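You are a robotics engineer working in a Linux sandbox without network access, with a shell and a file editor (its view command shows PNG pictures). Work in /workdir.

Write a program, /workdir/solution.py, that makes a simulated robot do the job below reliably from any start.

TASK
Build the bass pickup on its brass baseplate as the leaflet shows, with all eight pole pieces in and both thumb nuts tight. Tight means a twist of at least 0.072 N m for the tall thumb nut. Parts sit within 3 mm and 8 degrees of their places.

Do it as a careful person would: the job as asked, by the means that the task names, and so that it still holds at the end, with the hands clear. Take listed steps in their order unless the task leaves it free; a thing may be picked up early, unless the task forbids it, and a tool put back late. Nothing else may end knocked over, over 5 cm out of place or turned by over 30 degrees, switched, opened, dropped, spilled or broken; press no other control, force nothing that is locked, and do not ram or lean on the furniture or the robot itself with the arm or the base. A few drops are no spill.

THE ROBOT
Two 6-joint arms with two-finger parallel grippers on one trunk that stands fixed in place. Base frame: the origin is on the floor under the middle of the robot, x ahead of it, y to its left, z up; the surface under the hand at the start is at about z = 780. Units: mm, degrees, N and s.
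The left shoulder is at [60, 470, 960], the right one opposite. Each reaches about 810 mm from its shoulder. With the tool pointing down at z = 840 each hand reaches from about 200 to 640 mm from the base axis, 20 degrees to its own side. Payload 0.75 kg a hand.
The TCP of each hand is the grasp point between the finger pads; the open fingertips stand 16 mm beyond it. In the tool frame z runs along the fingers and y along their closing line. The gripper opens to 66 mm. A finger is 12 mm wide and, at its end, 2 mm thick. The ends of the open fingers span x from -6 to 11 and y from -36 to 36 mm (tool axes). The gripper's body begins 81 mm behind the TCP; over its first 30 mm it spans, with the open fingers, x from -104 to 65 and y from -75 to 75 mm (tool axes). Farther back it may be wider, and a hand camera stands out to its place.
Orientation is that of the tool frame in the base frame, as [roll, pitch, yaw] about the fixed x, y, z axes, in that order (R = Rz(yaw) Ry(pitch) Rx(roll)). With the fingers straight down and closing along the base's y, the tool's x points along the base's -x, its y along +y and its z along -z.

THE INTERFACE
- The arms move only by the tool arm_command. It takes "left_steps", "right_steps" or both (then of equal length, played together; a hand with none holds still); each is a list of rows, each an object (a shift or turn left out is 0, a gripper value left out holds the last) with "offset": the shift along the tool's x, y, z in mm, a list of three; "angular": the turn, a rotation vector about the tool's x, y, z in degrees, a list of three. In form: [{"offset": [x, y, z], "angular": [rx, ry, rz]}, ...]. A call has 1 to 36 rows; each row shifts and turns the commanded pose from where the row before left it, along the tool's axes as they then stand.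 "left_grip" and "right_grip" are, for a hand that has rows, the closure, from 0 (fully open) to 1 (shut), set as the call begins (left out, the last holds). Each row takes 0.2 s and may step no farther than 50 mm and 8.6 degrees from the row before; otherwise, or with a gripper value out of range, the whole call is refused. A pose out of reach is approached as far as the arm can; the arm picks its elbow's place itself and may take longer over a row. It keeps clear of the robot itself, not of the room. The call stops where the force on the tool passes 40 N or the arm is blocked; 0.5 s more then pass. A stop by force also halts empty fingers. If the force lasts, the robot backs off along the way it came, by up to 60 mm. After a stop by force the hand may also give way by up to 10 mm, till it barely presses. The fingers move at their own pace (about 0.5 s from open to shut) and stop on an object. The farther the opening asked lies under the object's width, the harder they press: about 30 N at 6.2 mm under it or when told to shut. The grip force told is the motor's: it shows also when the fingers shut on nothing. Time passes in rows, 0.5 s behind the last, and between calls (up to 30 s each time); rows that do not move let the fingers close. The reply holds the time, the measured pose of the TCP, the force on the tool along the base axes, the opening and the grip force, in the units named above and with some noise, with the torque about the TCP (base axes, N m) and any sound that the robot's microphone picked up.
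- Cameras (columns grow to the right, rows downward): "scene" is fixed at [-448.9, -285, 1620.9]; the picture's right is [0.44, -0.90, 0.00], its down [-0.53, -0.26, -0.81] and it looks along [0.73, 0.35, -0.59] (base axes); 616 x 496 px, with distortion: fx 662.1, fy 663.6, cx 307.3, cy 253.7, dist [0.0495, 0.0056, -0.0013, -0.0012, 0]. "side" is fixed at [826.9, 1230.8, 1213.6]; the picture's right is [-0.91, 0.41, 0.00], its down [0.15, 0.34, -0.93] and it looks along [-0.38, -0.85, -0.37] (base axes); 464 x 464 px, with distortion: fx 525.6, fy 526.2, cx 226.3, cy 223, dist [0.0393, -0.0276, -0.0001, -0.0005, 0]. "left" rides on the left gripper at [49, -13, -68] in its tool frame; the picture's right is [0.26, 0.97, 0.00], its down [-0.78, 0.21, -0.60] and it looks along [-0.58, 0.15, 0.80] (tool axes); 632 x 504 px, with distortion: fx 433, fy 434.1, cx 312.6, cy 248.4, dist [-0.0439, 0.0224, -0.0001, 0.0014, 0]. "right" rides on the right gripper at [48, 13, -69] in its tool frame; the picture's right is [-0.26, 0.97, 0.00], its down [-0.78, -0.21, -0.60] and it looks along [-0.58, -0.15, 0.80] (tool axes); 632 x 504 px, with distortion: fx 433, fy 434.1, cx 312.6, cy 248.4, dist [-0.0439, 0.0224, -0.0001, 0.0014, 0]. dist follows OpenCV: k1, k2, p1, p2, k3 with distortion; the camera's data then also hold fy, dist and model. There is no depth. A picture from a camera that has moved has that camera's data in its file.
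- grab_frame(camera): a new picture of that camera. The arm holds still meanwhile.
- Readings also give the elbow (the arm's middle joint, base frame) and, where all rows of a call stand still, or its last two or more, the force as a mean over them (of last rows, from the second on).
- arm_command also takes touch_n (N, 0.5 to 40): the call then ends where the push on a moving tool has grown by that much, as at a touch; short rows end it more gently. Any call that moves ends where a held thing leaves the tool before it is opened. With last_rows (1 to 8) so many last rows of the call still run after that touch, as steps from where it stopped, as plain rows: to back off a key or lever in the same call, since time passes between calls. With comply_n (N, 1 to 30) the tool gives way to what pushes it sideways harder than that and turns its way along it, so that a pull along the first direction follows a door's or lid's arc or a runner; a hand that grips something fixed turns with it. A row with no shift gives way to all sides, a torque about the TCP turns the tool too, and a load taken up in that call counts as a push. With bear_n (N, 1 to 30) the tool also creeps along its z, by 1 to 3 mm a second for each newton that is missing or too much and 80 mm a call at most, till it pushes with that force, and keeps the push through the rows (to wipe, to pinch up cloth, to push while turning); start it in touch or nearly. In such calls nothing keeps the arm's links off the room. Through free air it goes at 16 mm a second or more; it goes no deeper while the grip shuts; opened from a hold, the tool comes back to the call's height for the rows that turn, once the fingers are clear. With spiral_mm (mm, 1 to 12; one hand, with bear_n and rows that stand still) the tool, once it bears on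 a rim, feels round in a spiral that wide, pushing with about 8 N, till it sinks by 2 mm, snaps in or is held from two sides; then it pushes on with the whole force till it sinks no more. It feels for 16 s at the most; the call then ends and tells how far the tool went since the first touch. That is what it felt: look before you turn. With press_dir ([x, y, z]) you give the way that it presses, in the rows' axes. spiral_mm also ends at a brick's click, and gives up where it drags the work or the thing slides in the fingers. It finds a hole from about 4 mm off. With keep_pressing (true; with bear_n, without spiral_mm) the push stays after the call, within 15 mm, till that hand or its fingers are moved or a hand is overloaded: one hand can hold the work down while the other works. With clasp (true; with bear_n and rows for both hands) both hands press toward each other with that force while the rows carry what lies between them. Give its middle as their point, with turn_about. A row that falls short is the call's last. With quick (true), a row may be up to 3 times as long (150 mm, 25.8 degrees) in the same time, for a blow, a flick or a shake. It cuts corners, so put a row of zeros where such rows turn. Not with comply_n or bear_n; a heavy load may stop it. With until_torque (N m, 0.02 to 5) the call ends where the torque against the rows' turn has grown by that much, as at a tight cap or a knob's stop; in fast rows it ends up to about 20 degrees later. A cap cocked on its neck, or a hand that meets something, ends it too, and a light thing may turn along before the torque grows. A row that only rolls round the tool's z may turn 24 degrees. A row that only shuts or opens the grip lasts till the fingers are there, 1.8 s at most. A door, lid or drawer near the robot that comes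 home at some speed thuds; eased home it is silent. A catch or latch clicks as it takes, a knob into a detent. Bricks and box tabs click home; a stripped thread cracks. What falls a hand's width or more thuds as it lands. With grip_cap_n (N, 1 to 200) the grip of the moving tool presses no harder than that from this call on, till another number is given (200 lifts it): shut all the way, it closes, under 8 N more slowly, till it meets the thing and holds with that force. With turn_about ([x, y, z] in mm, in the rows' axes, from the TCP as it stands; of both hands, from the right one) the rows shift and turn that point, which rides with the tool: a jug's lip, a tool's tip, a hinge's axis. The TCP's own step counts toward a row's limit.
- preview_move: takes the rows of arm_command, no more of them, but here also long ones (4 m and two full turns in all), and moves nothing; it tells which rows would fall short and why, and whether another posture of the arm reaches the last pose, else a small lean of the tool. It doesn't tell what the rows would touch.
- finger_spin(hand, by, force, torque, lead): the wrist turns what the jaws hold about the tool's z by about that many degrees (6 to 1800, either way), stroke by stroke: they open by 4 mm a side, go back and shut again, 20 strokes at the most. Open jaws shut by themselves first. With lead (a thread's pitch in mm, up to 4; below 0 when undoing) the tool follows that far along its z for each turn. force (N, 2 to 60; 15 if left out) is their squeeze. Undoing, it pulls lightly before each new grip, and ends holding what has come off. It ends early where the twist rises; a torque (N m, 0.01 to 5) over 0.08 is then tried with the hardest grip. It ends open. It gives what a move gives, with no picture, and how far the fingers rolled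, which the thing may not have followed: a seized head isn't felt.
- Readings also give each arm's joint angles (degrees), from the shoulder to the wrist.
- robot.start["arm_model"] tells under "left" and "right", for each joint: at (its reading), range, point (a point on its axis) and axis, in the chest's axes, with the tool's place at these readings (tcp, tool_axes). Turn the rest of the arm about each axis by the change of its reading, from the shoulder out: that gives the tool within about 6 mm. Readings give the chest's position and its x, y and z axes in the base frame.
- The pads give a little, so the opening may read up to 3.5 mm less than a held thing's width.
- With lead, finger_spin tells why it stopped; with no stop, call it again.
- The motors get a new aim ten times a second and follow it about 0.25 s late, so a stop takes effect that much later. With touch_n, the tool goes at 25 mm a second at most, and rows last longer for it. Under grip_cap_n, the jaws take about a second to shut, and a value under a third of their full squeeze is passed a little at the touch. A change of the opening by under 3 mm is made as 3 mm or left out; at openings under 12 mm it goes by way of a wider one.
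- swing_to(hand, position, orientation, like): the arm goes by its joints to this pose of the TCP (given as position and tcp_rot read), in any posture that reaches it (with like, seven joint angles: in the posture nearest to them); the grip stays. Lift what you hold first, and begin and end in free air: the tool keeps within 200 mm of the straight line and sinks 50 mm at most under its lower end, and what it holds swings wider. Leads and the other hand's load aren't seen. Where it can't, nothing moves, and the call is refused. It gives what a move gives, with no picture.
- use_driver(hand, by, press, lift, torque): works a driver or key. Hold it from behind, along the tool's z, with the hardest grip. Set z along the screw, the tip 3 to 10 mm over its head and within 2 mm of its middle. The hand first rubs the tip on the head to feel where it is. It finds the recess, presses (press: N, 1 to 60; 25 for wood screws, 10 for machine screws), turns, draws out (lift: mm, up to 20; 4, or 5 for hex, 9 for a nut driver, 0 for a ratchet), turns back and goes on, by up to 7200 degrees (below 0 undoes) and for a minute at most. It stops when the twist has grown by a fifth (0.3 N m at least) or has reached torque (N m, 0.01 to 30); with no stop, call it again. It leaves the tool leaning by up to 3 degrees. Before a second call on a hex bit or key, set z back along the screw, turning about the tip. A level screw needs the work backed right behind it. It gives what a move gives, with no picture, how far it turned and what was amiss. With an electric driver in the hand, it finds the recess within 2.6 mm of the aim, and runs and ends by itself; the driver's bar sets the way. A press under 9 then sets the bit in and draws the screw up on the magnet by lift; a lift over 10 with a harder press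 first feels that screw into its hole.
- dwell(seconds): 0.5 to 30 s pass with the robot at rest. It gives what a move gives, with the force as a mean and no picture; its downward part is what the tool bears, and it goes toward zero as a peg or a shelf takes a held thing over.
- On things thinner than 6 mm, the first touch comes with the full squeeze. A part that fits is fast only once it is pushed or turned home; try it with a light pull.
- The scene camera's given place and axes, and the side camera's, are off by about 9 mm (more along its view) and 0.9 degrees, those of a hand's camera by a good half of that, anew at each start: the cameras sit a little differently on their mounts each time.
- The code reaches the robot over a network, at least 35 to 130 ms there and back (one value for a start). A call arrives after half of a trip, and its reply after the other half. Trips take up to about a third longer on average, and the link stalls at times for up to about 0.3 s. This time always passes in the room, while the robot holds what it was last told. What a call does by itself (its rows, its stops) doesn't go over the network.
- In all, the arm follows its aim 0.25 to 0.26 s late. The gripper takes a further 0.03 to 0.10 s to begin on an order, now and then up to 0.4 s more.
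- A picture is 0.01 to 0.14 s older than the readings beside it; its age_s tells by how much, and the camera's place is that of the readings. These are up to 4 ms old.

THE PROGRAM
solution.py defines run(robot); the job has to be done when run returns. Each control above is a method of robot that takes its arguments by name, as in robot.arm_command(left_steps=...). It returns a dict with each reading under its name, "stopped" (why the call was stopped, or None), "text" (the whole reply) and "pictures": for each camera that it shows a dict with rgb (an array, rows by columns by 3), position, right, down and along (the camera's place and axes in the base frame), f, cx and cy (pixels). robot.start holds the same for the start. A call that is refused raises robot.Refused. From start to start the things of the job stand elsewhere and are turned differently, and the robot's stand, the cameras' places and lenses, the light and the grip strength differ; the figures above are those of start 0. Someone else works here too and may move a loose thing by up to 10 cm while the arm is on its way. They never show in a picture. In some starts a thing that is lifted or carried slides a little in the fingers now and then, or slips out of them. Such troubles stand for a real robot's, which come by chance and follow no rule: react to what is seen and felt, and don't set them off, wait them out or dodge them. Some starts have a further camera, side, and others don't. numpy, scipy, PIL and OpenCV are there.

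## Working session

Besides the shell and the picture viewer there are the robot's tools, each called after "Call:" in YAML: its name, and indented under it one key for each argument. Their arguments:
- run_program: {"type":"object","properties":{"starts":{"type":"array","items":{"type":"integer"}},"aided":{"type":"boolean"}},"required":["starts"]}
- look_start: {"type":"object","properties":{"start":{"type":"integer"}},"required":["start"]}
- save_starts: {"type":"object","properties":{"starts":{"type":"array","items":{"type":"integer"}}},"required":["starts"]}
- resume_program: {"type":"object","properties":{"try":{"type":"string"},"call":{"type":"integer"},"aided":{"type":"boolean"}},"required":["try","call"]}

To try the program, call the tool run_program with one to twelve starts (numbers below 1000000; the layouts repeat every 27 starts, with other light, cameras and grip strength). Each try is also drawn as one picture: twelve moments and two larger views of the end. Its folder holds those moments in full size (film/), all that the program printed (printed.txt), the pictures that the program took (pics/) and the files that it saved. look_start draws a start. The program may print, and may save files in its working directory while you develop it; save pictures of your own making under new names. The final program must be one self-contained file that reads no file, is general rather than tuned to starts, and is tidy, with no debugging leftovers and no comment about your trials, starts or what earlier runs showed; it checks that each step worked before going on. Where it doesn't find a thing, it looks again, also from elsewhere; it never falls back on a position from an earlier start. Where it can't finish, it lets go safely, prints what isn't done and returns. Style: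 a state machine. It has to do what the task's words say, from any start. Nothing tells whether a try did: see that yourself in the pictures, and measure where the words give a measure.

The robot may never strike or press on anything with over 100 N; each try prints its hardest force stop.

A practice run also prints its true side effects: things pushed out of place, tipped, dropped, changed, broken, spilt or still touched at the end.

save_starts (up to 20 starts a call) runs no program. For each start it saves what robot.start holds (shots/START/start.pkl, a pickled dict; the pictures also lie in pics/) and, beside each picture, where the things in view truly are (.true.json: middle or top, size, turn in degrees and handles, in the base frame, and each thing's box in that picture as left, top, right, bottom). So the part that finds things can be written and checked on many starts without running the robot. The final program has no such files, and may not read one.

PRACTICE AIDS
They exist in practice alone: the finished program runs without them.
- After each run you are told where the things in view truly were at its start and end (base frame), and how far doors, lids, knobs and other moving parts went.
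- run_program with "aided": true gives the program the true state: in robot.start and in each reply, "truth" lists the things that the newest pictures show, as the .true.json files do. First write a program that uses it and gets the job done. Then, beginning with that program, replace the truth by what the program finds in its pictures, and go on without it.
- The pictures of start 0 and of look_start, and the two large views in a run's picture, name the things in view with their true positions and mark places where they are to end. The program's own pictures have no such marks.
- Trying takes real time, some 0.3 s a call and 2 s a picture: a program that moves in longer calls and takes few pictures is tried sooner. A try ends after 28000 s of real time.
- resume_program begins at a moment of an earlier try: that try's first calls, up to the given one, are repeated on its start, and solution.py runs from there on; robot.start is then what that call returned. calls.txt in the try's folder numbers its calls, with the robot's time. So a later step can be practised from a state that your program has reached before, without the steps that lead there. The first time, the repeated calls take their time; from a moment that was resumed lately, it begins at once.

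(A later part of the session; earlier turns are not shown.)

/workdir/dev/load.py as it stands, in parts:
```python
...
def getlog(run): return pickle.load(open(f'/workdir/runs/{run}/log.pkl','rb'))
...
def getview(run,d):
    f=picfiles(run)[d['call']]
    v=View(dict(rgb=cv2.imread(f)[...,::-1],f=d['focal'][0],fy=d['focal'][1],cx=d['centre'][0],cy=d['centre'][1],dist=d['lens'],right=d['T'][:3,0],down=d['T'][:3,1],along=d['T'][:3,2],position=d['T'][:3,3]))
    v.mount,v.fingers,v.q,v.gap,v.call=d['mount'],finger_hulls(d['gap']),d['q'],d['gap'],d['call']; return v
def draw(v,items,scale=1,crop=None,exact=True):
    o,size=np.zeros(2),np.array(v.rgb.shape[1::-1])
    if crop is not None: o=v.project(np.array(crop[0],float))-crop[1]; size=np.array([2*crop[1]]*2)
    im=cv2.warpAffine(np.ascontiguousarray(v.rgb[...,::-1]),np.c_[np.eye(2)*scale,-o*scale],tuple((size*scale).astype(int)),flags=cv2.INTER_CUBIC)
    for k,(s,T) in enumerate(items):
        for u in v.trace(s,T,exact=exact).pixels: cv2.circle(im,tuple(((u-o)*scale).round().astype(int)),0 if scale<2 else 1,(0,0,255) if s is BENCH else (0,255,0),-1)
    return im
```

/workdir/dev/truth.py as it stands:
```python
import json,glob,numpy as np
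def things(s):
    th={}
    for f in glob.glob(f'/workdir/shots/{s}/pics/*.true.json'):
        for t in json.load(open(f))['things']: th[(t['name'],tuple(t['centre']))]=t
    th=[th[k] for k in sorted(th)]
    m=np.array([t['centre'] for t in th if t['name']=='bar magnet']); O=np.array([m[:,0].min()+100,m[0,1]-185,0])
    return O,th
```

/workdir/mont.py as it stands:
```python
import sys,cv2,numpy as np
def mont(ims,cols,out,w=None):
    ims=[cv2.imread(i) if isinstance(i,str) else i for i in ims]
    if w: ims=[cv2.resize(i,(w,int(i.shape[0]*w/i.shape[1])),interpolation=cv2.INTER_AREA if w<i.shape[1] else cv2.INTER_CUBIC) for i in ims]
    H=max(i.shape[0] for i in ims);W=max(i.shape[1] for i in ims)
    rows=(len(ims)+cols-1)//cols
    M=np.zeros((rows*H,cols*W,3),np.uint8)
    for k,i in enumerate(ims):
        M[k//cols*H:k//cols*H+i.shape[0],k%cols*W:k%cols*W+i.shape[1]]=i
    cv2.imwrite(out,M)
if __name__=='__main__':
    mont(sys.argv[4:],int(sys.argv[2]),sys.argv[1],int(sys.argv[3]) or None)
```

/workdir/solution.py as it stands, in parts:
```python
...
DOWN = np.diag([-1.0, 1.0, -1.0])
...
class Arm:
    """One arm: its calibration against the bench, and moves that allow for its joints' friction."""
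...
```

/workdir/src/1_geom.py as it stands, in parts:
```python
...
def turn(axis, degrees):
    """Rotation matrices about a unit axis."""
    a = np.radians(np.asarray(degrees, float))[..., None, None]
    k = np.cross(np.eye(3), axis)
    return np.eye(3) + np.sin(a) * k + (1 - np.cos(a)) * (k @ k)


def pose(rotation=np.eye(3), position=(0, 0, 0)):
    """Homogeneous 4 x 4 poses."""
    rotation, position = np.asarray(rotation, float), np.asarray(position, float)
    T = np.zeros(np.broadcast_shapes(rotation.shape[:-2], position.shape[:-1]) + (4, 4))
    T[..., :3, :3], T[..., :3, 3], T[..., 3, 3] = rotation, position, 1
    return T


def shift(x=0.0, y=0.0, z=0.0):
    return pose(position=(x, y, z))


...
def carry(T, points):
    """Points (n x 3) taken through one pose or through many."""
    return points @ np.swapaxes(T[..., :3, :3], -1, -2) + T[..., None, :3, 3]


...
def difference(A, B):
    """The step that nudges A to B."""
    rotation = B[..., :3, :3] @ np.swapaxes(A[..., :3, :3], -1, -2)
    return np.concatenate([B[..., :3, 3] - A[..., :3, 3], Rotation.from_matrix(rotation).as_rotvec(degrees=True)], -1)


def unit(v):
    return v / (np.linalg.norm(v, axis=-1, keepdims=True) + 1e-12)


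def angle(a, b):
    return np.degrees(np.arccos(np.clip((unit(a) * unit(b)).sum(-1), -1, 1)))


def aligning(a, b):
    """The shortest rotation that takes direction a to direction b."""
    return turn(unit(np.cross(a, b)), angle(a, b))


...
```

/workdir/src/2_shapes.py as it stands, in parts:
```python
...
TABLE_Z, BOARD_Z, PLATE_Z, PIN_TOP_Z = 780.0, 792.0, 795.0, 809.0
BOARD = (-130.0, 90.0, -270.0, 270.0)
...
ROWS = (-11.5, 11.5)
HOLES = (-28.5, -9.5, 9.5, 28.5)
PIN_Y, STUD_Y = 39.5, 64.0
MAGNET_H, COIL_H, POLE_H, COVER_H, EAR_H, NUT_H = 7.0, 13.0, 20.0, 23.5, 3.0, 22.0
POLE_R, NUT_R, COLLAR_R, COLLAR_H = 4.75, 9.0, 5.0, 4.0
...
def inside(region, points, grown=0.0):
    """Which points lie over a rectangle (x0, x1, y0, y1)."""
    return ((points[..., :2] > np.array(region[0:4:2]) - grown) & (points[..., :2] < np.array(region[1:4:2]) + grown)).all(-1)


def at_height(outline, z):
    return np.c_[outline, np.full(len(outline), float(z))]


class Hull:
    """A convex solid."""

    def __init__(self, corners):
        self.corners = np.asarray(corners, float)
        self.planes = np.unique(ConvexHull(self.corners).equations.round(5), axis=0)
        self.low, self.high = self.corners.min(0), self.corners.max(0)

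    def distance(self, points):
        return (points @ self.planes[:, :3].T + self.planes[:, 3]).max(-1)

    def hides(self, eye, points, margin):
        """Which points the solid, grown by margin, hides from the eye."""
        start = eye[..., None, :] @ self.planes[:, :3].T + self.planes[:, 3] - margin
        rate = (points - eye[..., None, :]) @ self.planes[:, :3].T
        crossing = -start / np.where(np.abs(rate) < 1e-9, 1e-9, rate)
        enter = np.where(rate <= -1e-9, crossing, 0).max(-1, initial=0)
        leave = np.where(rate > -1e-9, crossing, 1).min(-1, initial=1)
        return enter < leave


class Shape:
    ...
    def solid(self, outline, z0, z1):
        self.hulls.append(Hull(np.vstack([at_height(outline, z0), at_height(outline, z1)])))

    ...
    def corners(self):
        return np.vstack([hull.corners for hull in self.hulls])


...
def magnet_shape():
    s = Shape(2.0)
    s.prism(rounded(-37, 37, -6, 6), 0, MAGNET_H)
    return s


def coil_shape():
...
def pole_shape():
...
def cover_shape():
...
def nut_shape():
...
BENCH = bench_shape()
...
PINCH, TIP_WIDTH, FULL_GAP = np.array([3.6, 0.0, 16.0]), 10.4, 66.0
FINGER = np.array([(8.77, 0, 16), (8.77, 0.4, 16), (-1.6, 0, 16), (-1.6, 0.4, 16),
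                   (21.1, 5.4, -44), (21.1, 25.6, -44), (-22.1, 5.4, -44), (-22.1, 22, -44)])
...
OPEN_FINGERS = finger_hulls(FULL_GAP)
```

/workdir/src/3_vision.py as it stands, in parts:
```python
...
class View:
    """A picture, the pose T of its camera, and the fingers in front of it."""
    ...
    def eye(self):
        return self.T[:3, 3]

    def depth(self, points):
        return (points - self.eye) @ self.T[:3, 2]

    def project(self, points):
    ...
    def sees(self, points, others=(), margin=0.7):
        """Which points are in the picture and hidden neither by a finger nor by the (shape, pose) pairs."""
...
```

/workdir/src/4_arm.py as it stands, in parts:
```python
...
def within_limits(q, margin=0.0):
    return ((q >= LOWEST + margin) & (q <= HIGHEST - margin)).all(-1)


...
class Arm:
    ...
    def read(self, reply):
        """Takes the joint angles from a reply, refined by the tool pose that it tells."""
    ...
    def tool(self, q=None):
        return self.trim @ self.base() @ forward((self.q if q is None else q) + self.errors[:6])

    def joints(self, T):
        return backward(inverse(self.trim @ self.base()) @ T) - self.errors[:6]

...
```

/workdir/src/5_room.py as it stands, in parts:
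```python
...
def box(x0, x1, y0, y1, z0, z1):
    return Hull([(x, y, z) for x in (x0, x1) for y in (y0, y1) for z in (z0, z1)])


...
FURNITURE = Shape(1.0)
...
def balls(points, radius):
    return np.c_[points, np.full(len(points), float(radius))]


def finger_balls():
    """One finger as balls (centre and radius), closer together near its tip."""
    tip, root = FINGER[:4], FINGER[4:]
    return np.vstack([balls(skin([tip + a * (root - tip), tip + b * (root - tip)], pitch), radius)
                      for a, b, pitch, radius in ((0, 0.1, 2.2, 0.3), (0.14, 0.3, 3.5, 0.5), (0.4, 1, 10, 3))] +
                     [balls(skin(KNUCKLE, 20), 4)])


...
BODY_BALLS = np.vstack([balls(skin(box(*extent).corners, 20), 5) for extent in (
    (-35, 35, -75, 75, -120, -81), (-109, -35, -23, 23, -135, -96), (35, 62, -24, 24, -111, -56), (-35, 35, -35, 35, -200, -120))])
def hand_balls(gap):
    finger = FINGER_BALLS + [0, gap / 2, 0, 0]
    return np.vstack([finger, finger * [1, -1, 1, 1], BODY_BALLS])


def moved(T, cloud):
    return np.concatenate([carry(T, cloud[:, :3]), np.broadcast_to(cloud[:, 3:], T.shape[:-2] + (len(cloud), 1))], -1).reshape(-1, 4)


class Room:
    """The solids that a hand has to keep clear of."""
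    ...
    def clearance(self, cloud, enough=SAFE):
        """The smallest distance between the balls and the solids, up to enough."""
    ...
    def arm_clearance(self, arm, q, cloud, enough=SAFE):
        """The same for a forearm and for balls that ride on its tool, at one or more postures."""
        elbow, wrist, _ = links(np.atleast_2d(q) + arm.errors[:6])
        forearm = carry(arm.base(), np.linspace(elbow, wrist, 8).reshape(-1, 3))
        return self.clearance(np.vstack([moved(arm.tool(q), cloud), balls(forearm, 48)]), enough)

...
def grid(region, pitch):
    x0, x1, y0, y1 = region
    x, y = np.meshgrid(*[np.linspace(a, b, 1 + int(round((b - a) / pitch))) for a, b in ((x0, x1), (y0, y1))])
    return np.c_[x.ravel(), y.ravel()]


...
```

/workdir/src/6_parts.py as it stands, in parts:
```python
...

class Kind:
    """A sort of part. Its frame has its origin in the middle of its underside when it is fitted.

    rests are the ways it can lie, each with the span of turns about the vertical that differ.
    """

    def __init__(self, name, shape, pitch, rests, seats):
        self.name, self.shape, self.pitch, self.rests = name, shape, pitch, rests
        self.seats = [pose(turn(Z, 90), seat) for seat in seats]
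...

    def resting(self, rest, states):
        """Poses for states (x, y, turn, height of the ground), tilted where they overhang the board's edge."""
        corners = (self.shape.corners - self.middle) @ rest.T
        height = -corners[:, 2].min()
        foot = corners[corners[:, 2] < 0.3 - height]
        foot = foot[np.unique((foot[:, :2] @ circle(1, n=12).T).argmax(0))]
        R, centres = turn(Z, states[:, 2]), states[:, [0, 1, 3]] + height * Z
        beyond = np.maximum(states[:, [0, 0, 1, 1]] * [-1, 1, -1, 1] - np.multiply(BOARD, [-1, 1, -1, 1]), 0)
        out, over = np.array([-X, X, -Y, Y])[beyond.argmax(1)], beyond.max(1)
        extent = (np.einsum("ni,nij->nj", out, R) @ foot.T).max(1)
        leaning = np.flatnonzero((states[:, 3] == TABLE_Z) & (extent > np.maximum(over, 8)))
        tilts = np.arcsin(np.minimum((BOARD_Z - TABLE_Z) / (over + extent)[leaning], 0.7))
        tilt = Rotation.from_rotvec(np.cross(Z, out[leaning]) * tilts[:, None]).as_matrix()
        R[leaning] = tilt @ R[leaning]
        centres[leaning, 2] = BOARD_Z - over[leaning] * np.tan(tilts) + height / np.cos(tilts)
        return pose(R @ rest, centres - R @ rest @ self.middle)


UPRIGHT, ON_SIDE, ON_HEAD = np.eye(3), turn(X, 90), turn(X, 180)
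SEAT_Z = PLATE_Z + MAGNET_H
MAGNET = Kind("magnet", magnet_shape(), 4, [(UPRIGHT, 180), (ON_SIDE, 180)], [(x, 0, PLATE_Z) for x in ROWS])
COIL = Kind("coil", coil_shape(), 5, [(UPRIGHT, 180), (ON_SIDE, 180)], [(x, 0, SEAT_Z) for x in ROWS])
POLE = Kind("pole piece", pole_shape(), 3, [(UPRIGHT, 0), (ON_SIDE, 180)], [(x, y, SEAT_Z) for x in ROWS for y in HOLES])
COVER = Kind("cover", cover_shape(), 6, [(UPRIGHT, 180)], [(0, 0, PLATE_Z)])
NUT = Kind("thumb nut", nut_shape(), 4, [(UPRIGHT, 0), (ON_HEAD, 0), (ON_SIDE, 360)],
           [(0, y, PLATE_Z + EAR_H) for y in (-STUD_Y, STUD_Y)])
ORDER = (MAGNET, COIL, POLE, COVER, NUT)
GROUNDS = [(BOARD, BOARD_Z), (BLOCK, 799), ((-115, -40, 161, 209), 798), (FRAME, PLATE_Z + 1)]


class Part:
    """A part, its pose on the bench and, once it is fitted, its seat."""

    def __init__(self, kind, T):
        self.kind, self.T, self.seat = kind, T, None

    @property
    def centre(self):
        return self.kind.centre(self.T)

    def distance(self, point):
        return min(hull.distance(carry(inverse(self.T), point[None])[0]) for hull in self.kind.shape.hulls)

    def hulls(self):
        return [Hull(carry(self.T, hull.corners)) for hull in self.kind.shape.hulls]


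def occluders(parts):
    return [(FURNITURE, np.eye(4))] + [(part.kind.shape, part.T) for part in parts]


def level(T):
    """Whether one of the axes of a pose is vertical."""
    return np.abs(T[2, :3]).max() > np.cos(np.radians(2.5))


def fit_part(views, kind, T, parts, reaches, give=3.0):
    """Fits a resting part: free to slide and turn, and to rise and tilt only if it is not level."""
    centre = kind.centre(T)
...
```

```bash
cd /workdir && python - <<'EOF'
p='src/2_shapes.py'; s=open(p).read()
s=s.replace('''    """A convex solid."""

    def __init__(self, corners):
        self.corners = np.asarray(corners, float)
        self.planes = np.unique(ConvexHull(self.corners).equations.round(5), axis=0)
        self.low, self.high = self.corners.min(0), self.corners.max(0)
''','''    """A convex solid."""

    def __init__(self, corners, grown=0.0):
        self.corners = np.asarray(corners, float)
        self.planes = np.unique(ConvexHull(self.corners).equations.round(4), axis=0) - [0, 0, 0, grown]
        self.low, self.high = self.corners.min(0) - grown, self.corners.max(0) + grown
''')
open(p,'w').write(s)
p='src/5_room.py'; s=open(p).read()
s=s.replace("    tip, root = FINGER[:4], FINGER[4:]\n","    tip, root = FINGER[:4] + np.outer([0, 1.3, 0, 1.3], Y), FINGER[4:]\n")
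open(p,'w').write(s)
p='src/6_parts.py'; s=open(p).read()
old=s[s.index("class Kind:"):s.index("    def resting(")]
new='''UPRIGHT, ON_SIDE, ON_HEAD = np.eye(3), turn(X, 90), turn(X, 180)


def hold(rotation, point, width, cost, fits=True):
    """A way to hold a part: the tool's pose in the part's frame, with the fingertips at a point."""
    return pose(rotation @ DOWN, point - rotation @ DOWN @ PINCH), width, cost, fits


def flat_holds(width, lowest, offsets, cost=0.0, side=UPRIGHT):
    """Holds across two flat faces, the fingers reaching down to a height, upright or leaning along the faces."""
    return [hold(side @ turn(Y, lean), side @ [offset, 0, lowest + TIP_WIDTH / 2 * abs(np.sin(np.radians(lean)))], width,
                 cost + (lean / 30) ** 2 + abs(offset) / 25, side is UPRIGHT)
            for lean in (0, -8, 8, -16, 16, -24, 24, -32, 32) for offset in offsets]


def side_holds(width, height):
    """Holds for a flat part that lies on its side."""
    return [(shift(z=height / 2) @ T, *rest) for T, *rest in flat_holds(height, max(width / 2 - 7, 0), [0], side=ON_SIDE)]


def round_holds(radius, height, grips, steepest):
    """Holds across a turned part at (angle to its axis, height, depth past the axis), and by its two ends."""
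    across = [hold(turn(Y, sign * lean), np.array([-sign * max(past - TIP_WIDTH / 2 * abs(np.cos(np.radians(lean))), 0), 0, z]),
                   2 * radius, 0.6 * min(lean / 50, 1) + 0.4 * max(3 - past, 0), lean <= steepest)
              for lean, z, past in grips for sign in ((1, -1) if lean % 180 else (1,))]
    return across + [hold(side @ turn(Z, flip), np.array([0, 3, height / 2]), height, 1.5, False) for side in [ON_SIDE] for flip in (0, 180)]


class Kind:
    """A sort of part. Its frame has its origin in the middle of its underside when it is fitted.

    rests are the ways it can lie, each with the span of turns about the vertical that differ.
    It first meets the work at entry above its seat, and may be let go at up to drop above it.
    """

    def __init__(self, name, shape, pitch, rests, holds, seats, entry, drop):
        self.name, self.shape, self.pitch, self.rests, self.entry, self.drop = name, shape, pitch, rests, entry, drop
        self.seats = [pose(turn(Z, 90), seat) for seat in seats]
        self.middle = Z * shape.corners[:, 2].max() / 2
        self.radius = np.linalg.norm(shape.corners - self.middle, axis=1).max()
        self.round = len(shape.patches) > 0
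        self.balls = balls(np.vstack([np.unique(shape.table[:, :3] // 3, axis=0) * 3 + 1.5]), 1.5)
        spins = turn(Z, np.arange(0, 360, 10 if self.round else 180))
        spins = np.vstack([spins, ON_HEAD @ spins]) if rests[-1][1] == 180 and self.round else spins
        self.symmetries = pose(spins, self.middle - spins @ self.middle)
        self.holds, self.widths, self.costs, self.fits = map(np.array, zip(*holds))

    def centre(self, T):
        return carry(T, self.middle[None])[..., 0, :]

    def nearest(self, T, other):
        """Of the poses that look the same as T, the one most like another."""
        poses = T @ self.symmetries
        T = poses[np.linalg.norm(difference(poses, other)[:, 3:], axis=1).argmin()]
        return pose(aligning(other[:3, 2], T[:3, 2]) @ other[:3, :3], T[:3, 3]) if self.round else T

'''
s=s.replace(old,new)
old=s[s.index("UPRIGHT, ON_SIDE, ON_HEAD = np.eye(3), turn(X, 90), turn(X, 180)\nSEAT_Z"):s.index("ORDER = ")]
new='''MAGNET = Kind("magnet", magnet_shape(), 4, [(UPRIGHT, 180), (ON_SIDE, 180)],
              flat_holds(12, 2.8, (0, -12, 12)) + side_holds(12, MAGNET_H),
              [(x, 0, PLATE_Z) for x in ROWS], entry=14, drop=1.5)
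COIL = Kind("coil", coil_shape(), 5, [(UPRIGHT, 180), (ON_SIDE, 180)],
            flat_holds(22, 6, (0, -15, 15)) + flat_holds(22, 9.5, (0, -15, 15), 0.3) + side_holds(22, COIL_H),
            [(x, 0, PLATE_Z + MAGNET_H) for x in ROWS], entry=7, drop=4.5)
POLE = Kind("pole piece", pole_shape(), 3, [(UPRIGHT, 0), (ON_SIDE, 180)],
            round_holds(POLE_R, POLE_H, [(0, 12, 3.5), (10, 12.5, 3.5), (20, 13, 3.5), (30, 13, 3.5), (40, 13, 3.5), (45, 13, 3.5),
                                         (50, 13, 3.5), (55, 13, 3.5), (65, 11, 3.5), (78, 10, 3.5), (90, 10, 3.5), (90, 10, 1.5)], 55),
            [(x, y, PLATE_Z + MAGNET_H) for x in ROWS for y in HOLES], entry=13, drop=6)
COVER = Kind("cover", cover_shape(), 6, [(UPRIGHT, 180)], flat_holds(52, 10, (0, -15, 15)), [(0, 0, PLATE_Z)], entry=20, drop=0)
NUT = Kind("thumb nut", nut_shape(), 4, [(UPRIGHT, 0), (ON_HEAD, 0), (ON_SIDE, 360)],
           round_holds(NUT_R, NUT_H, [(0, 15, 5), (6, 15, 5), (12, 15, 5)] + [(lean, 13, 5) for lean in (
               25, 38, 44, 50, 56, 72, 90, 108, 124, 130, 136, 142, 160, 180)], 12),
           [(0, y, PLATE_Z + EAR_H) for y in (-STUD_Y, STUD_Y)], entry=11, drop=11)
'''
s=s.replace(old,new)
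s=s.replace('''    def hulls(self):
        return [Hull(carry(self.T, hull.corners)) for hull in self.kind.shape.hulls]''','''    def hulls(self):
        """Its solids on the bench, a little larger while it is loose."""
        return [Hull(carry(self.T, hull.corners), 1.5 * (self.seat is None)) for hull in self.kind.shape.hulls]''')
s=s.replace("self.balls = balls(np.vstack([np.unique(shape.table[:, :3] // 3, axis=0) * 3 + 1.5]), 1.5)","self.balls = balls(np.unique(shape.table[:, :3] // 3, axis=0) * 3 + 1.5, 1.5)")
s=s.replace("[hold(side @ turn(Z, flip), np.array([0, 3, height / 2]), height, 1.5, False) for side in [ON_SIDE] for flip in (0, 180)]","[hold(ON_SIDE @ turn(Z, flip), np.array([0, 3, height / 2]), height, 1.5, False) for flip in (0, 180)]")
open(p,'w').write(s)
EOF
cat > src/7_plan.py <<'EOF'


# ---------------------------------------------------------------- planning

HOVER, STEP_COST, SWITCH_COST = 45.0, 4.0, 0.8
WAY_OUT = np.array([shift(z=-back) for back in (0, 5, 11, 20, 32, HOVER)])


def strain(arm, tools):
    """How awkward it is for an arm to work at each of these poses; inf where it cannot."""
    q = arm.joints(np.array([tools, tools @ WAY_OUT[-1], shift(z=HOVER) @ tools]))
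    cost = (np.maximum(50 - q[..., 2], 0) / 12) ** 2 + (np.maximum(30 - q[..., 4], 0) / 12) ** 2 + (q[..., 3] / 80) ** 2 + (q[..., 5] / 190) ** 4
    return np.where(within_limits(q, 2).all(0), cost.mean(0) + (angle(tools[:, :3, 2], -Z) / 60) ** 2, np.inf)


class Grip:
    """A pose of the tool at a part, the opening it comes or goes with, and how far the part has to drop."""

    def __init__(self, tool, width, opening, drop, cost):
        self.tool, self.width, self.opening, self.drop, self.cost = tool, width, opening, drop, cost


def clear_grip(room, arm, tool, width, drops=(0,)):
    """The lowest and widest grip at which the hand keeps clear, or None."""
    def clear(drop, margin):
        q = arm.joints(shift(z=drop) @ tool @ WAY_OUT)
        return np.isfinite(q).all() and room.arm_clearance(arm, q, hand_balls(min(width + 2 * margin, FULL_GAP)), 0.2) >= 0.2

    if not clear(drops[-1], 2.4):
        return None
    drop = next(drop for drop in drops if clear(drop, 2.4))
    margin, cost = next(((use, cost) for test, use, cost in ((8, 6, 0), (5, 3.5, 0.4)) if clear(drop, test)), (2, 1))
    body = room.arm_clearance(arm, arm.joints(shift(z=drop) @ tool), BODY_BALLS, 8)
    return Grip(tool, width, min(width + 2 * margin, FULL_GAP), drop, cost + 0.2 * (drop - drops[0]) + (8 - body) / 6)


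class Site:
    """A pose at which a part is taken or put, and what each hold of each arm costs there.

    The costs are lower bounds until a hold has been checked against the room.
    """

    def __init__(self, kind, T, room, arms, part=None, seat=None):
        self.kind, self.T, self.room, self.arms, self.part, self.seat = kind, T, room, arms, part, seat
        self.drops = (0,) if seat is None else (kind.drop,) if kind is NUT else np.linspace(0, kind.drop, 1 + int(kind.drop / 0.7))
        self.tools = T @ kind.symmetries @ kind.holds[:, None]
        lowest = (self.tools[..., 2, :3] @ HAND_CORNERS.T).min(-1) + self.tools[..., 2, 3]
        possible = (lowest > carry(T, kind.shape.corners)[:, 2].min() - 6) & (kind.fits | (seat is None))[:, None]
        self.strains = np.full((len(arms), *possible.shape), np.inf)
        for strains, arm in zip(self.strains, arms):
            strains[possible] = strain(arm, self.tools[possible])
        self.costs, self.grips = self.strains.min(2), {}

    def check(self, a, h):
        strains, best, cost = self.strains[a, h], None, np.inf
        for s in np.argsort(strains):
            if strains[s] + 0.3 >= cost:
                break
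            grip = clear_grip(self.room, self.arms[a], self.tools[h, s], self.kind.widths[h], self.drops)
            if grip and strains[s] + grip.cost < cost:
                best, cost = grip, strains[s] + grip.cost
        self.grips[a, h], self.costs[a, h] = best, cost


def staging_poses(kind, room, rests, count):
    """Free places on the board where a part can be put down to be taken anew."""
    rng, poses = np.random.default_rng(0), []
    spots = rng.permutation(grid((BOARD[0] + 20, BOARD[1] - 20, BOARD[2] + 20, BOARD[3] - 20), 10))
    for k, (x, y) in enumerate(spots):
        T = kind.resting(rests[len(poses) % len(rests)], np.array([[x, y, 47.0 * k, BOARD_Z]]))[0]
        footprint = np.unique(carry(T, kind.balls[:, :3])[:, :2] // 4, axis=0) * 4 + 2
        if inside(BOARD, footprint, -8).all() and room.clearance(balls(at_height(footprint, BOARD_Z + 12), 0), 11.9) >= 11.9 \
                and not any(inside(ground, footprint, 10).any() for ground, _ in GROUNDS[1:]):
            poses.append(T)
        if len(poses) == count:
            break
    return poses


class Transfer:
    """One arm takes a part at one site and puts it at another."""

    def __init__(self, start, end, a, h, cost):
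        self.part, self.arm, self.seat, self.target, self.cost = start.part, start.arms[a], end.seat, end.T, cost
        self.take, self.put = start.grips[a, h], end.grips[a, h]


def first_transfer(sources, stages, goals, active):
    """The first step of the cheapest chain of transfers from a source by way of stages to a goal, or None."""
    sites, ends = sources + stages + goals, len(sources) + len(stages)
    if not sources or not goals:
        return None
    extra = sources[0].kind.costs + STEP_COST + SWITCH_COST * np.array([[arm is not active] for arm in sources[0].arms])
    costs = np.array([(site.costs + extra / 2).ravel() for site in sites])
    edges = (costs[:, None] + costs).min(2)
    for _ in range(1500):
        to_go = np.r_[np.full(ends, np.inf), np.zeros(len(goals))]
        for _ in range(3):
            to_go[len(sources):ends] = (edges[len(sources):ends] + to_go).min(1, initial=np.inf)
        totals = (edges[:len(sources)] + to_go).min(1)
        if np.isinf(totals.min()):
            return None
        chain, steps = [totals.argmin()], []
        while chain[-1] < ends:
            chain.append((edges[chain[-1]] + to_go).argmin())
            steps.append(np.unravel_index((costs[chain[-2]] + costs[chain[-1]]).argmin(), extra.shape))
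        unchecked = [(k, step) for i, step in enumerate(steps) for k in chain[i:i + 2] if step not in sites[k].grips]
        if not unchecked:
            note("plan", len(steps), round(totals.min(), 1))  #dev
            return Transfer(sites[chain[0]], sites[chain[1]], *steps[0], totals.min())
        k, step = unchecked[0]
        sites[k].check(*step)
        costs[k] = (sites[k].costs + extra / 2).ravel()
        edges[k] = edges[:, k] = (costs[k] + costs).min(1)
    return None


def plan(kind, parts, room_without, arms, active):
    """The next transfer that brings a loose part of this kind nearer to a free seat, or None."""
    def sites(chosen):
        return [Site(kind, part.T, room_without(part), arms, part) for part in chosen]

    room, loose = room_without(None), [part for part in parts if part.kind is kind and part.seat is None]
    on_side = [part for part in loose if not kind.round and part.T[2, 2] < 0.5]
    if on_side:
        tipped = [Site(kind, T, room, arms) for T in staging_poses(kind, room, [turn(X, 42)], 50)]
        return first_transfer(sites(on_side), [Site(kind, T, room, arms) for T in staging_poses(kind, room, [ON_SIDE], 30)], tipped, active)
    taken = [part.seat for part in parts if part.kind is kind]
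    sources, goals = sites(loose), [Site(kind, T, room, arms, seat=k) for k, T in enumerate(kind.seats) if k not in taken]
    transfer = first_transfer(sources, [], goals, active)
    if transfer is None or transfer.cost > 3 * STEP_COST:
        rests = [UPRIGHT, ON_SIDE, ON_SIDE, ON_SIDE] if kind.round else [UPRIGHT]
        stages = [Site(kind, T, room, arms) for T in staging_poses(kind, room, rests, 100)]
        transfer = first_transfer(sources, stages, goals, active)
    return transfer
EOF
python - <<'EOF'
p='/workdir/src/5_room.py'; s=open(p).read()
s=s.replace('''def moved(T, cloud):''','''HAND_CORNERS = hand_balls(10)[ConvexHull(hand_balls(10)[:, :3]).vertices, :3]


def moved(T, cloud):''')
open(p,'w').write(s)
EOF
cat > dev/p1.py <<'EOF'
exec(open('dev/load.py').read())
KN={'bar magnet':MAGNET,'pickup coil':COIL,'pole piece':POLE,'pickup cover':COVER,'tall thumb nut':NUT}
def truth_parts(O,th):
    P=[]
    for t in th:
        k=KN.get(t['name'])
        if not k: continue
        c=np.array(t['centre'])-O; tilt=t['tilt']
        if k.round: rest=UPRIGHT if tilt<30 else ON_HEAD if tilt>150 else turn(Y,90)
        else: rest=UPRIGHT if tilt<60 else ON_SIDE
        z=798 if k is MAGNET else BOARD_Z if inside(BOARD,c) else TABLE_Z
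        P.append(Part(k,k.resting(rest,np.array([[c[0],c[1],t['yaw'],z]]))[0]))
    return P
class R0: pass
def note(w,*a):
    global last
    if w=='plan': last=a
if __name__=='__main__':
  for s in map(int,sys.argv[1:]):
    O,th=things(s); r=R0(); r.start=pickle.load(open(f'shots/{s}/start.pkl','rb')); parts=truth_parts(O,th)
    arms=[Arm(r,h,O) for h in('left','right')]; plat=box(-700,195-O[0],-900,900,700,840); active=arms[1]
    def room_without(x): return Room(FURNITURE.hulls+BENCH.hulls+[plat]+[h for p in parts if p is not x for h in p.hulls()])
    out=[]; t0=time.process_time()
    for k in ORDER:
        n=0
        while any(p.kind is k and p.seat is None for p in parts) and n<20:
            t=plan(k,parts,room_without,arms,active); n+=1
            if t is None: out.append('FAIL:%s%s'%(k.name,[(p.centre.round(),p.T[:3,2].round(1)) for p in parts if p.kind is k and p.seat is None])); break
            active=t.arm; t.part.T,t.part.seat=t.target,t.seat
            if not k.round and t.target[2,2]<.9 and t.target[2,2]>.1: t.part.T=k.resting(UPRIGHT,np.array([[*k.centre(t.target)[:2],np.degrees(np.arctan2(t.target[1,0],t.target[0,0])),BOARD_Z]]))[0]
            out.append('%s%s%s%d/%d'%(k.name[0] if k is not COVER else 'V',t.arm.hand[0].upper(),'~' if t.seat is None else '',angle(t.take.tool[:3,2],-Z).round(),angle(t.put.tool[:3,2],-Z).round())+('!' if t.take.opening-t.take.width<5 else ''))
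    print(s,len(out),'%.0fs'%(time.process_time()-t0),*out,flush=True)
EOF
export OPENBLAS_NUM_THREADS=1; timeout 550 python dev/p1.py 0 1 19 & timeout 550 python dev/p1.py 10 5; wait
```

```text
10 18 24s mL0/0 mL8/8 cL0/0 cL8/8 pL0/0 pL20/20 pL20/20 pL30/30 pL30/30 pL30/30 pR30/30 FAIL:pole piece[(array([  95., -153.,  790.]), array([0., 0., 1.]))] FAIL:cover[(array([  35., -266.,  804.]), array([0., 0., 1.]))] tR~35/56 tL0/0 tL~30/0 tL~40/50 tL12/12
0 20 30s mL0/0 mL0/0 cL16/16 FAIL:coil[(array([ 20., 244., 798.]), array([0., 0., 1.]))] pL0/0 pL0/0 pL0/0 pL0/0 pL0/0 pL20/20 pL20/20 pR~0/0 pL40/50 FAIL:cover[(array([  88., -152.,  804.]), array([0., 0., 1.]))] tL~0/0 tL~40/50 tL0/0 tR~34/34 tL~41/50 tL0/0
1 18 6s mL0/0 mL0/0 FAIL:coil[(array([-80.,  70., 798.]), array([0., 0., 1.])), (array([111., 152., 791.]), array([-1. , -0.1,  0. ]))] pL10/10 pL10/10 pL20/20 pL20/20 pR10/10 pR10/10 pR10/10 FAIL:pole piece[(array([ 109., -156.,  785.]), array([-0.1,  1. ,  0. ]))] VR6/8 tL~0/0 tR~40/50 tR0/0 tR~21/18 tR~46/44 tL0/0
5 18 33s mL0/0 mL0/0 cL16/16 cL32/32 pL0/0 pL0/0 pL0/0 pL0/0 pL10/10 pL10/10 pL30/30 pR40/40 VL24/24 tL~41/50 tL0/0 tR~38/53 tL~47/44 tL0/0
19 19 23s mL0/0 mL0/0 cL0/0 FAIL:coil[(array([ 94., 196., 797.]), array([0.4, 0. , 0.9]))] pL0/0 pL0/0 pL10/10 pL20/20 pR0/0 pR35/55 pR~0/0 pR40/50 FAIL:pole piece[(array([102., -40., 785.]), array([-0.1,  1. ,  0. ]))] VR8/8 tL~46/44 tL0/0 tR~21/18 tL~41/50 tR0/0
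```

```bash
cd /workdir && cat > dev/f1.py <<'EOF'
exec(open('dev/load.py').read())
def wire(v,im,hull,T,col,scale=1,o=(0,0)):
    c=carry(T,hull.corners); on=np.abs(hull.corners@hull.planes[:,:3].T+hull.planes[:,3])<.3
    for i in range(len(c)):
        for j in range(i):
            if (on[i]&on[j]).sum()>=2:
                P=np.linspace(c[i],c[j],200); P=P[v.depth(P)>20]; q=(P-v.eye)@v.T[:3,:3]; P=P[(np.abs(q[:,:2]/q[:,2:])<1).all(1)]
                if len(P)>1: cv2.polylines(im,[((v.project(P)-o)*scale).round().astype(np.int32)],False,col,1)
if __name__=='__main__':
  C=[]
  for s in (19,1,3,9,10):
    run=f'006_start{s}'
    for d in [e for e in getlog(run) if e[0]=='survey'][0][2]:
        v=getview(run,d)
        C.append((v.sees(np.array([[x,302.,z] for x,z in((-130,782),(-100,830),(-60,880),(0,900),(60,782),(30,782),(0,782),(50,850))])).sum(),v.sees(np.array([[126,y,z] for y in(-158,-120,-80) for z in(782,830,880.)]+[[170,-158,880.]])).sum(),v))
  ims=[]
  for k in (0,1):
    for _,_,v in sorted(C,key=lambda c:-c[k])[:3]:
        im=draw(v,[])
        for h in FURNITURE.hulls[1:]: wire(v,im,h,np.eye(4),(0,255,0))
        ims.append(im)
  mont(ims,3,'v/a.png',None)
EOF
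timeout 100 python dev/f1.py
```

```text
(no output)
```

View /workdir/v/a.png

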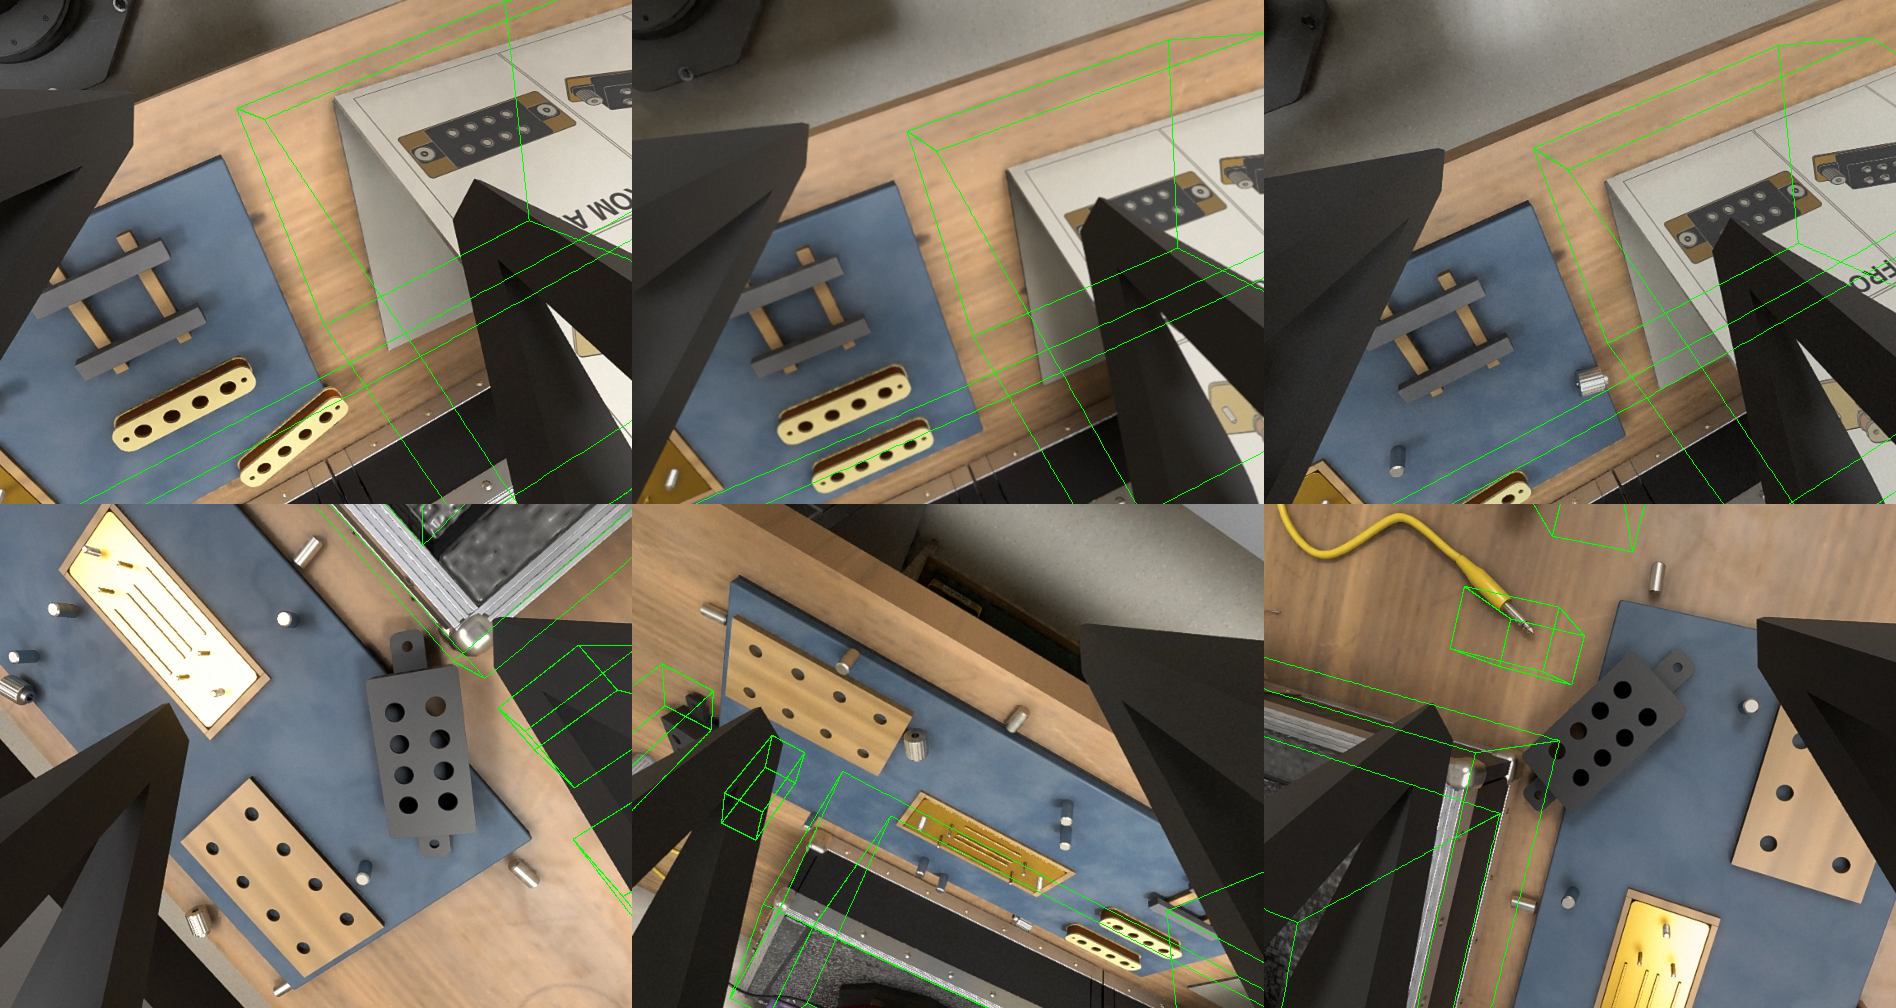

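```bash
cd /workdir && cat > dev/f2.py <<'EOF'
__name__='x'; exec(open('dev/f1.py').read())
C=[]
for s in (19,1,3,9,10):
    run=f'006_start{s}'
    for d in [e for e in getlog(run) if e[0]=='survey'][0][2]:
        v=getview(run,d)
        C.append((v.sees(np.array([[x,302.,z] for x,z in((-130,782),(-100,830),(-60,880),(0,900),(60,782),(30,782),(0,782),(50,850))])).sum(),v.sees(np.array([[126,y,z] for y in(-158,-120,-80) for z in(782,830,880.)]+[[170,-158,880.]])).sum(),v,s))
V=[c[2] for k in (0,1) for c in sorted(C,key=lambda c:-c[k])[:3]]; print([c[3] for k in (0,1) for c in sorted(C,key=lambda c:-c[k])[:3]])
def ray(k,u,w):
    v=V[k]; K=np.array([[v.focal[0],0,v.centre[0]],[0,v.focal[1],v.centre[1]],Z]); p=cv2.undistortPoints(np.array([[[u-632.*(k%3),w-504.*(k//3)]]]),K,v.lens)[0,0]
    return v.eye,unit(v.T[:3,:3]@np.r_[p,1])
def at(k,u,w,ax,val): e,d=ray(k,u,w); return e+d*(val-e[ax])/d[ax]
def tri(*a):
    R=[ray(*x) for x in a]; A=[np.eye(3)-np.outer(d,d) for e,d in R]; return np.linalg.solve(sum(A),sum(M@e for M,(e,d) in zip(A,R)))
for k,f,r,e in ((0,(335,98),(388,349),(458,258)),(1,(1006,169),(1044,382),(1090,285)),(2,(1605,181),(1659,389),(1722,325))):
    a=at(k,*f,2,780); print(a,at(k,*r,2,780),at(k,*e,1,a[1]),V[k].eye)
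print('ball',tri((3,470,633),(5,1465,773)), tri((3,470,633),(4,781,908)),V[3].eye,V[5].eye)
print('foot',at(5,1513,757,2,780),at(5,1483,900,2,780),at(4,812,845,2,780),at(4,1100,980,2,780),at(0,400,420,2,780))
print('rim',[at(3,*p,2,881) for p in((345,508),(445,630),(492,640),(600,548))])
print('plug',at(5,1532,634,2,784),at(5,1455,560,2,786))
ims=[]
for s,cam in ((0,'side'),(1,'scene'),(5,'scene'),(9,'side')):
    p=pickle.load(open(f'shots/{s}/start.pkl','rb')); O,_=things(s)
    if cam not in p['pictures']: continue
    v=View(p['pictures'][cam]); v.T=shift(*-O)@v.T; im=draw(v,[(BENCH,np.eye(4))],1.5)
    for h in FURNITURE.hulls[1:5]: wire(v,im,Hull(np.maximum(h.corners,[-999,-999,780])),np.eye(4),(0,255,0),1.5)
    ims.append(im)
mont(ims,2,'v/a.png',None)
EOF
timeout 100 python dev/f2.py
```

```text
[3, 9, 10, 19, 9, 19]
[-133.76  345.37  780.  ] [ 58.77 328.66 780.  ] [-63.72 345.37 878.83] [-179.01  255.49 1031.05]
[-110.12  342.57  780.  ] [ 81.59 333.87 780.  ] [-64.57 342.57 867.34] [-203.65  249.24 1041.18]
[-119.49  322.4   780.  ] [ 74.03 313.1  780.  ] [-68.29 322.4  891.47] [-217.48  240.12 1040.35]
ball [ 134.78 -142.05  868.76] [ 133.47 -140.86  877.95] [ 116.88 -131.06 1068.83] [  39.9  -194.9  1088.35]
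foot [ 139.39 -144.05  780.  ] [135.69 -28.79 780.  ] [ 180.5  -146.71  780.  ] [166.5  272.82 780.  ] [137.75 319.26 780.  ]
rim [array([129.39, -70.16, 881.  ]), array([ 126.96, -133.29,  881.  ]), array([ 137.56, -148.62,  881.  ]), array([ 184.7 , -148.44,  881.  ])]
plug [ 146.44 -234.72  784.  ] [ 217.82 -274.23  786.  ]
```

View /workdir/v/a.png

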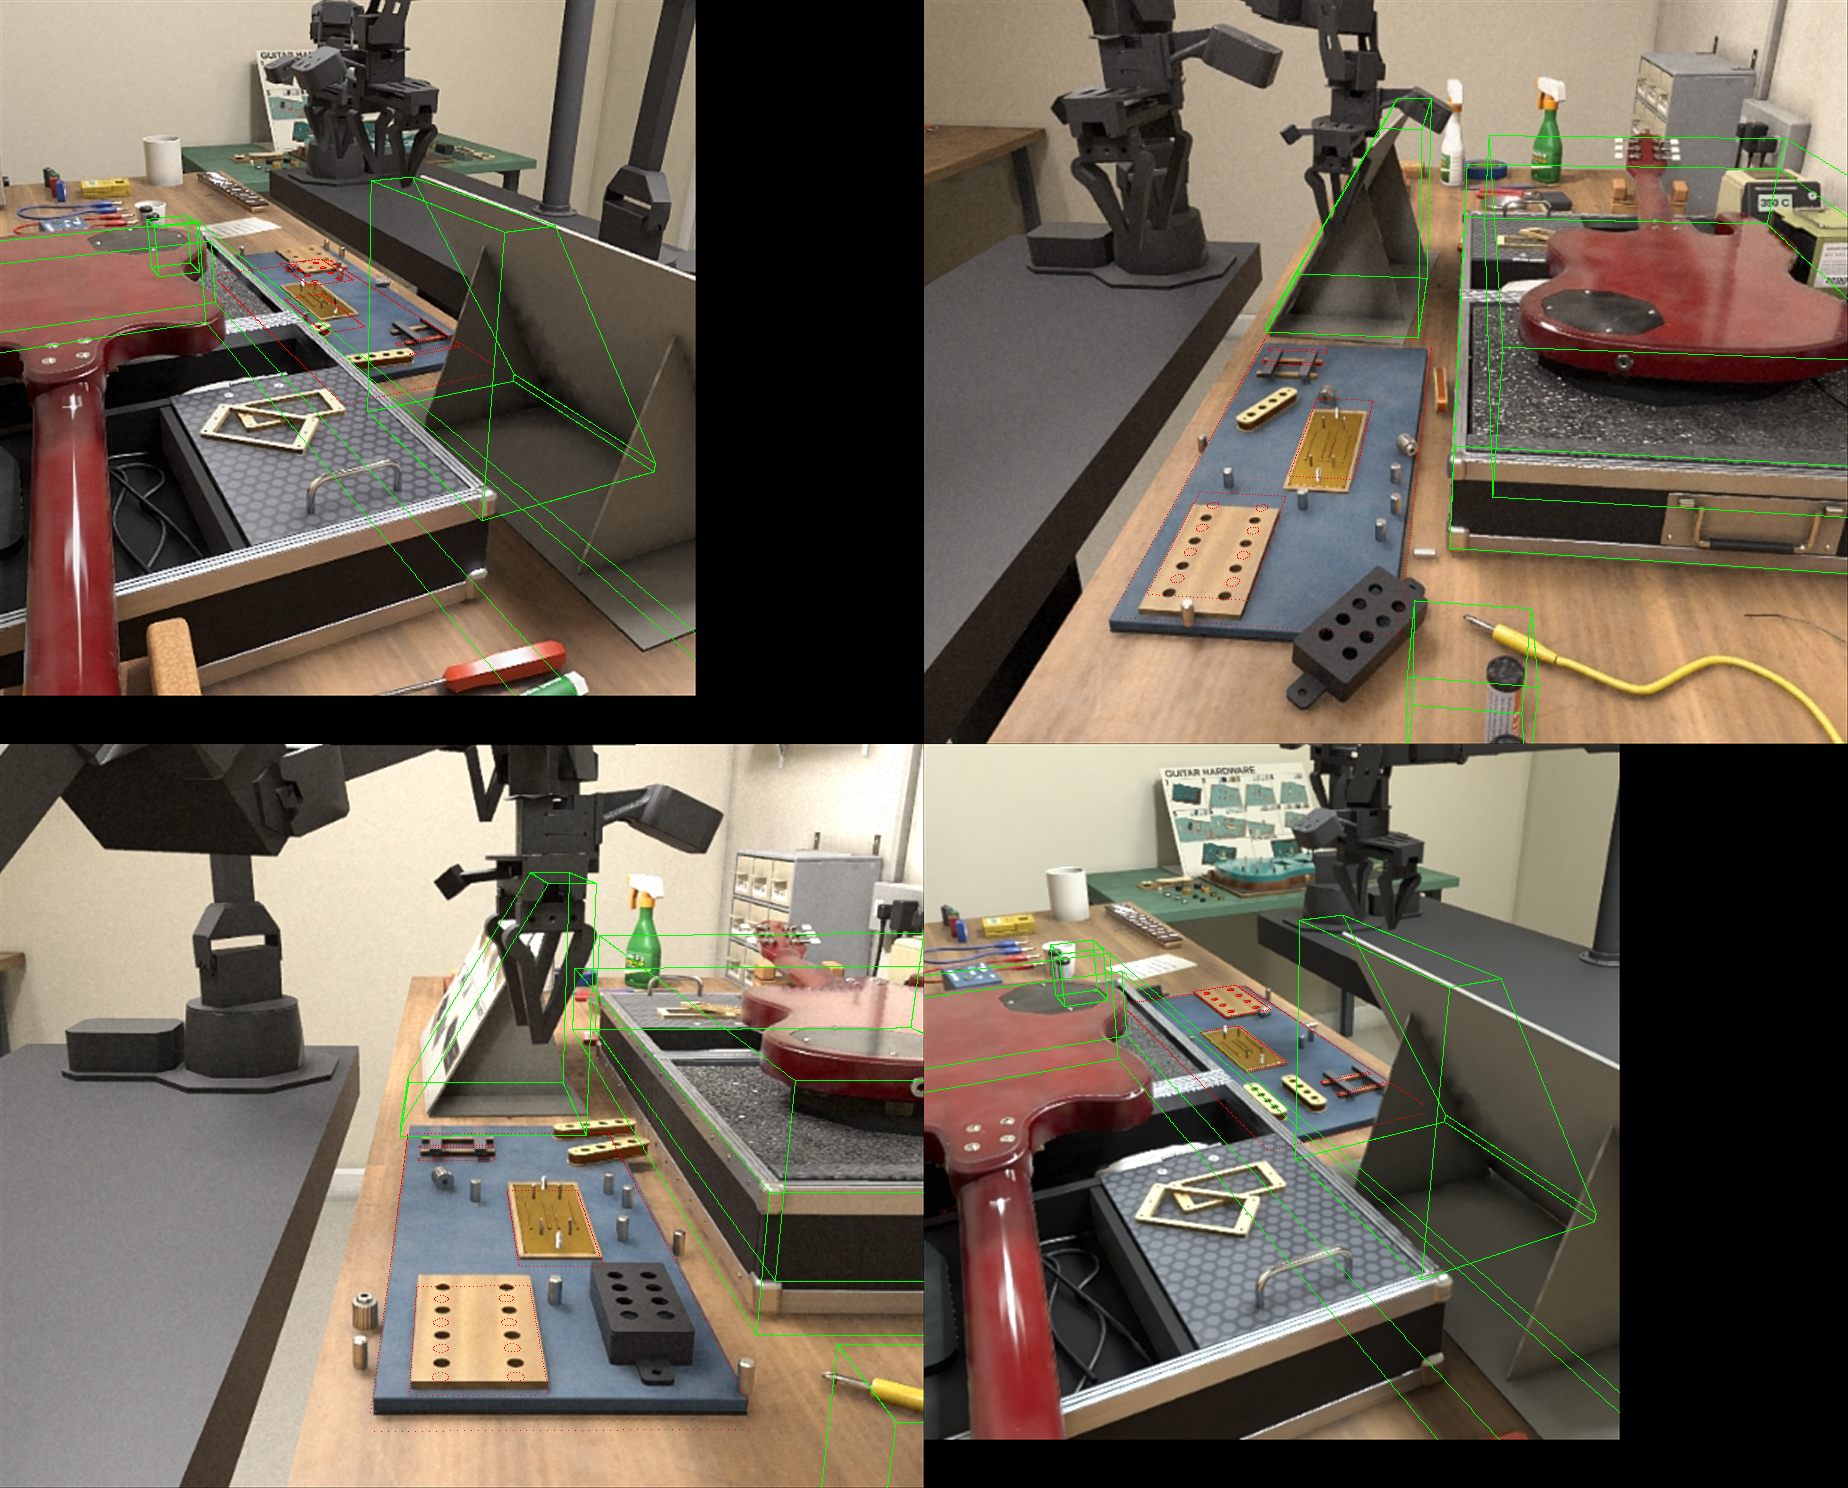

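```bash
cd /workdir && cat > dev/f3.py <<'EOF'
__name__='x'; exec(open('dev/f1.py').read())
ims=[]
C=[]
for s in (19,1,3,9,10):
    run=f'006_start{s}'
    vs=[getview(run,d) for d in [e for e in getlog(run) if e[0]=='survey'][0][2]]
    P=np.array([[129,y,z] for y in (-145,-100) for z in (780,875.)])
    vs=sorted(vs,key=lambda v:-v.sees(P).sum()+v.eye[0]/1000)
    v=vs[0]; c=np.array([129,-130,830.]); print(s,v.eye)
    r=90; im=draw(v,[],2.5,(c,r)); o=v.project(c)-r
    wire(v,im,box(129,400,-146,500,780,875),np.eye(4),(0,255,0),2.5,o); ims.append(im)
for s,cam,h in ((1,'scene','right'),(5,'scene','right'),(0,'side','left')):
    p=pickle.load(open(f'shots/{s}/start.pkl','rb')); v=View(p['pictures'][cam])
    T=pose(Rotation.from_euler('xyz',p[h+'_tcp_rot'],degrees=True).as_matrix(),p[h+'_position'])
    c=carry(T,np.array([[-20,0,-90.]]))[0]; r=int(150*v.focal[0]/v.depth(c)); sc=225/r; im=draw(v,[],sc,(c,r)); o=v.project(c)-r
    for e in ((-35, 35, -75, 75, -120, -81), (-109, -35, -23, 23, -135, -96), (35, 62, -24, 24, -111, -56), (-35, 35, -35, 35, -200, -120)): wire(v,im,box(*e),T,(0,255,0),sc,o)
    for hh in OPEN_FINGERS: wire(v,im,hh,T,(0,255,255),sc,o)
    ims.append(cv2.resize(np.clip((im/255.)**.6*255,0,255).astype(np.uint8),(450,450)))
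mont(ims,4,'v/a.png',None)
EOF
timeout 100 python dev/f3.py
```

```text
19 [  39.9  -194.9  1088.35]
1 [  54.87 -196.97 1075.97]
3 [  28.72 -265.36 1059.16]
9 [-325.27 -128.21 1028.51]
10 [-346.77 -145.35 1043.45]
```

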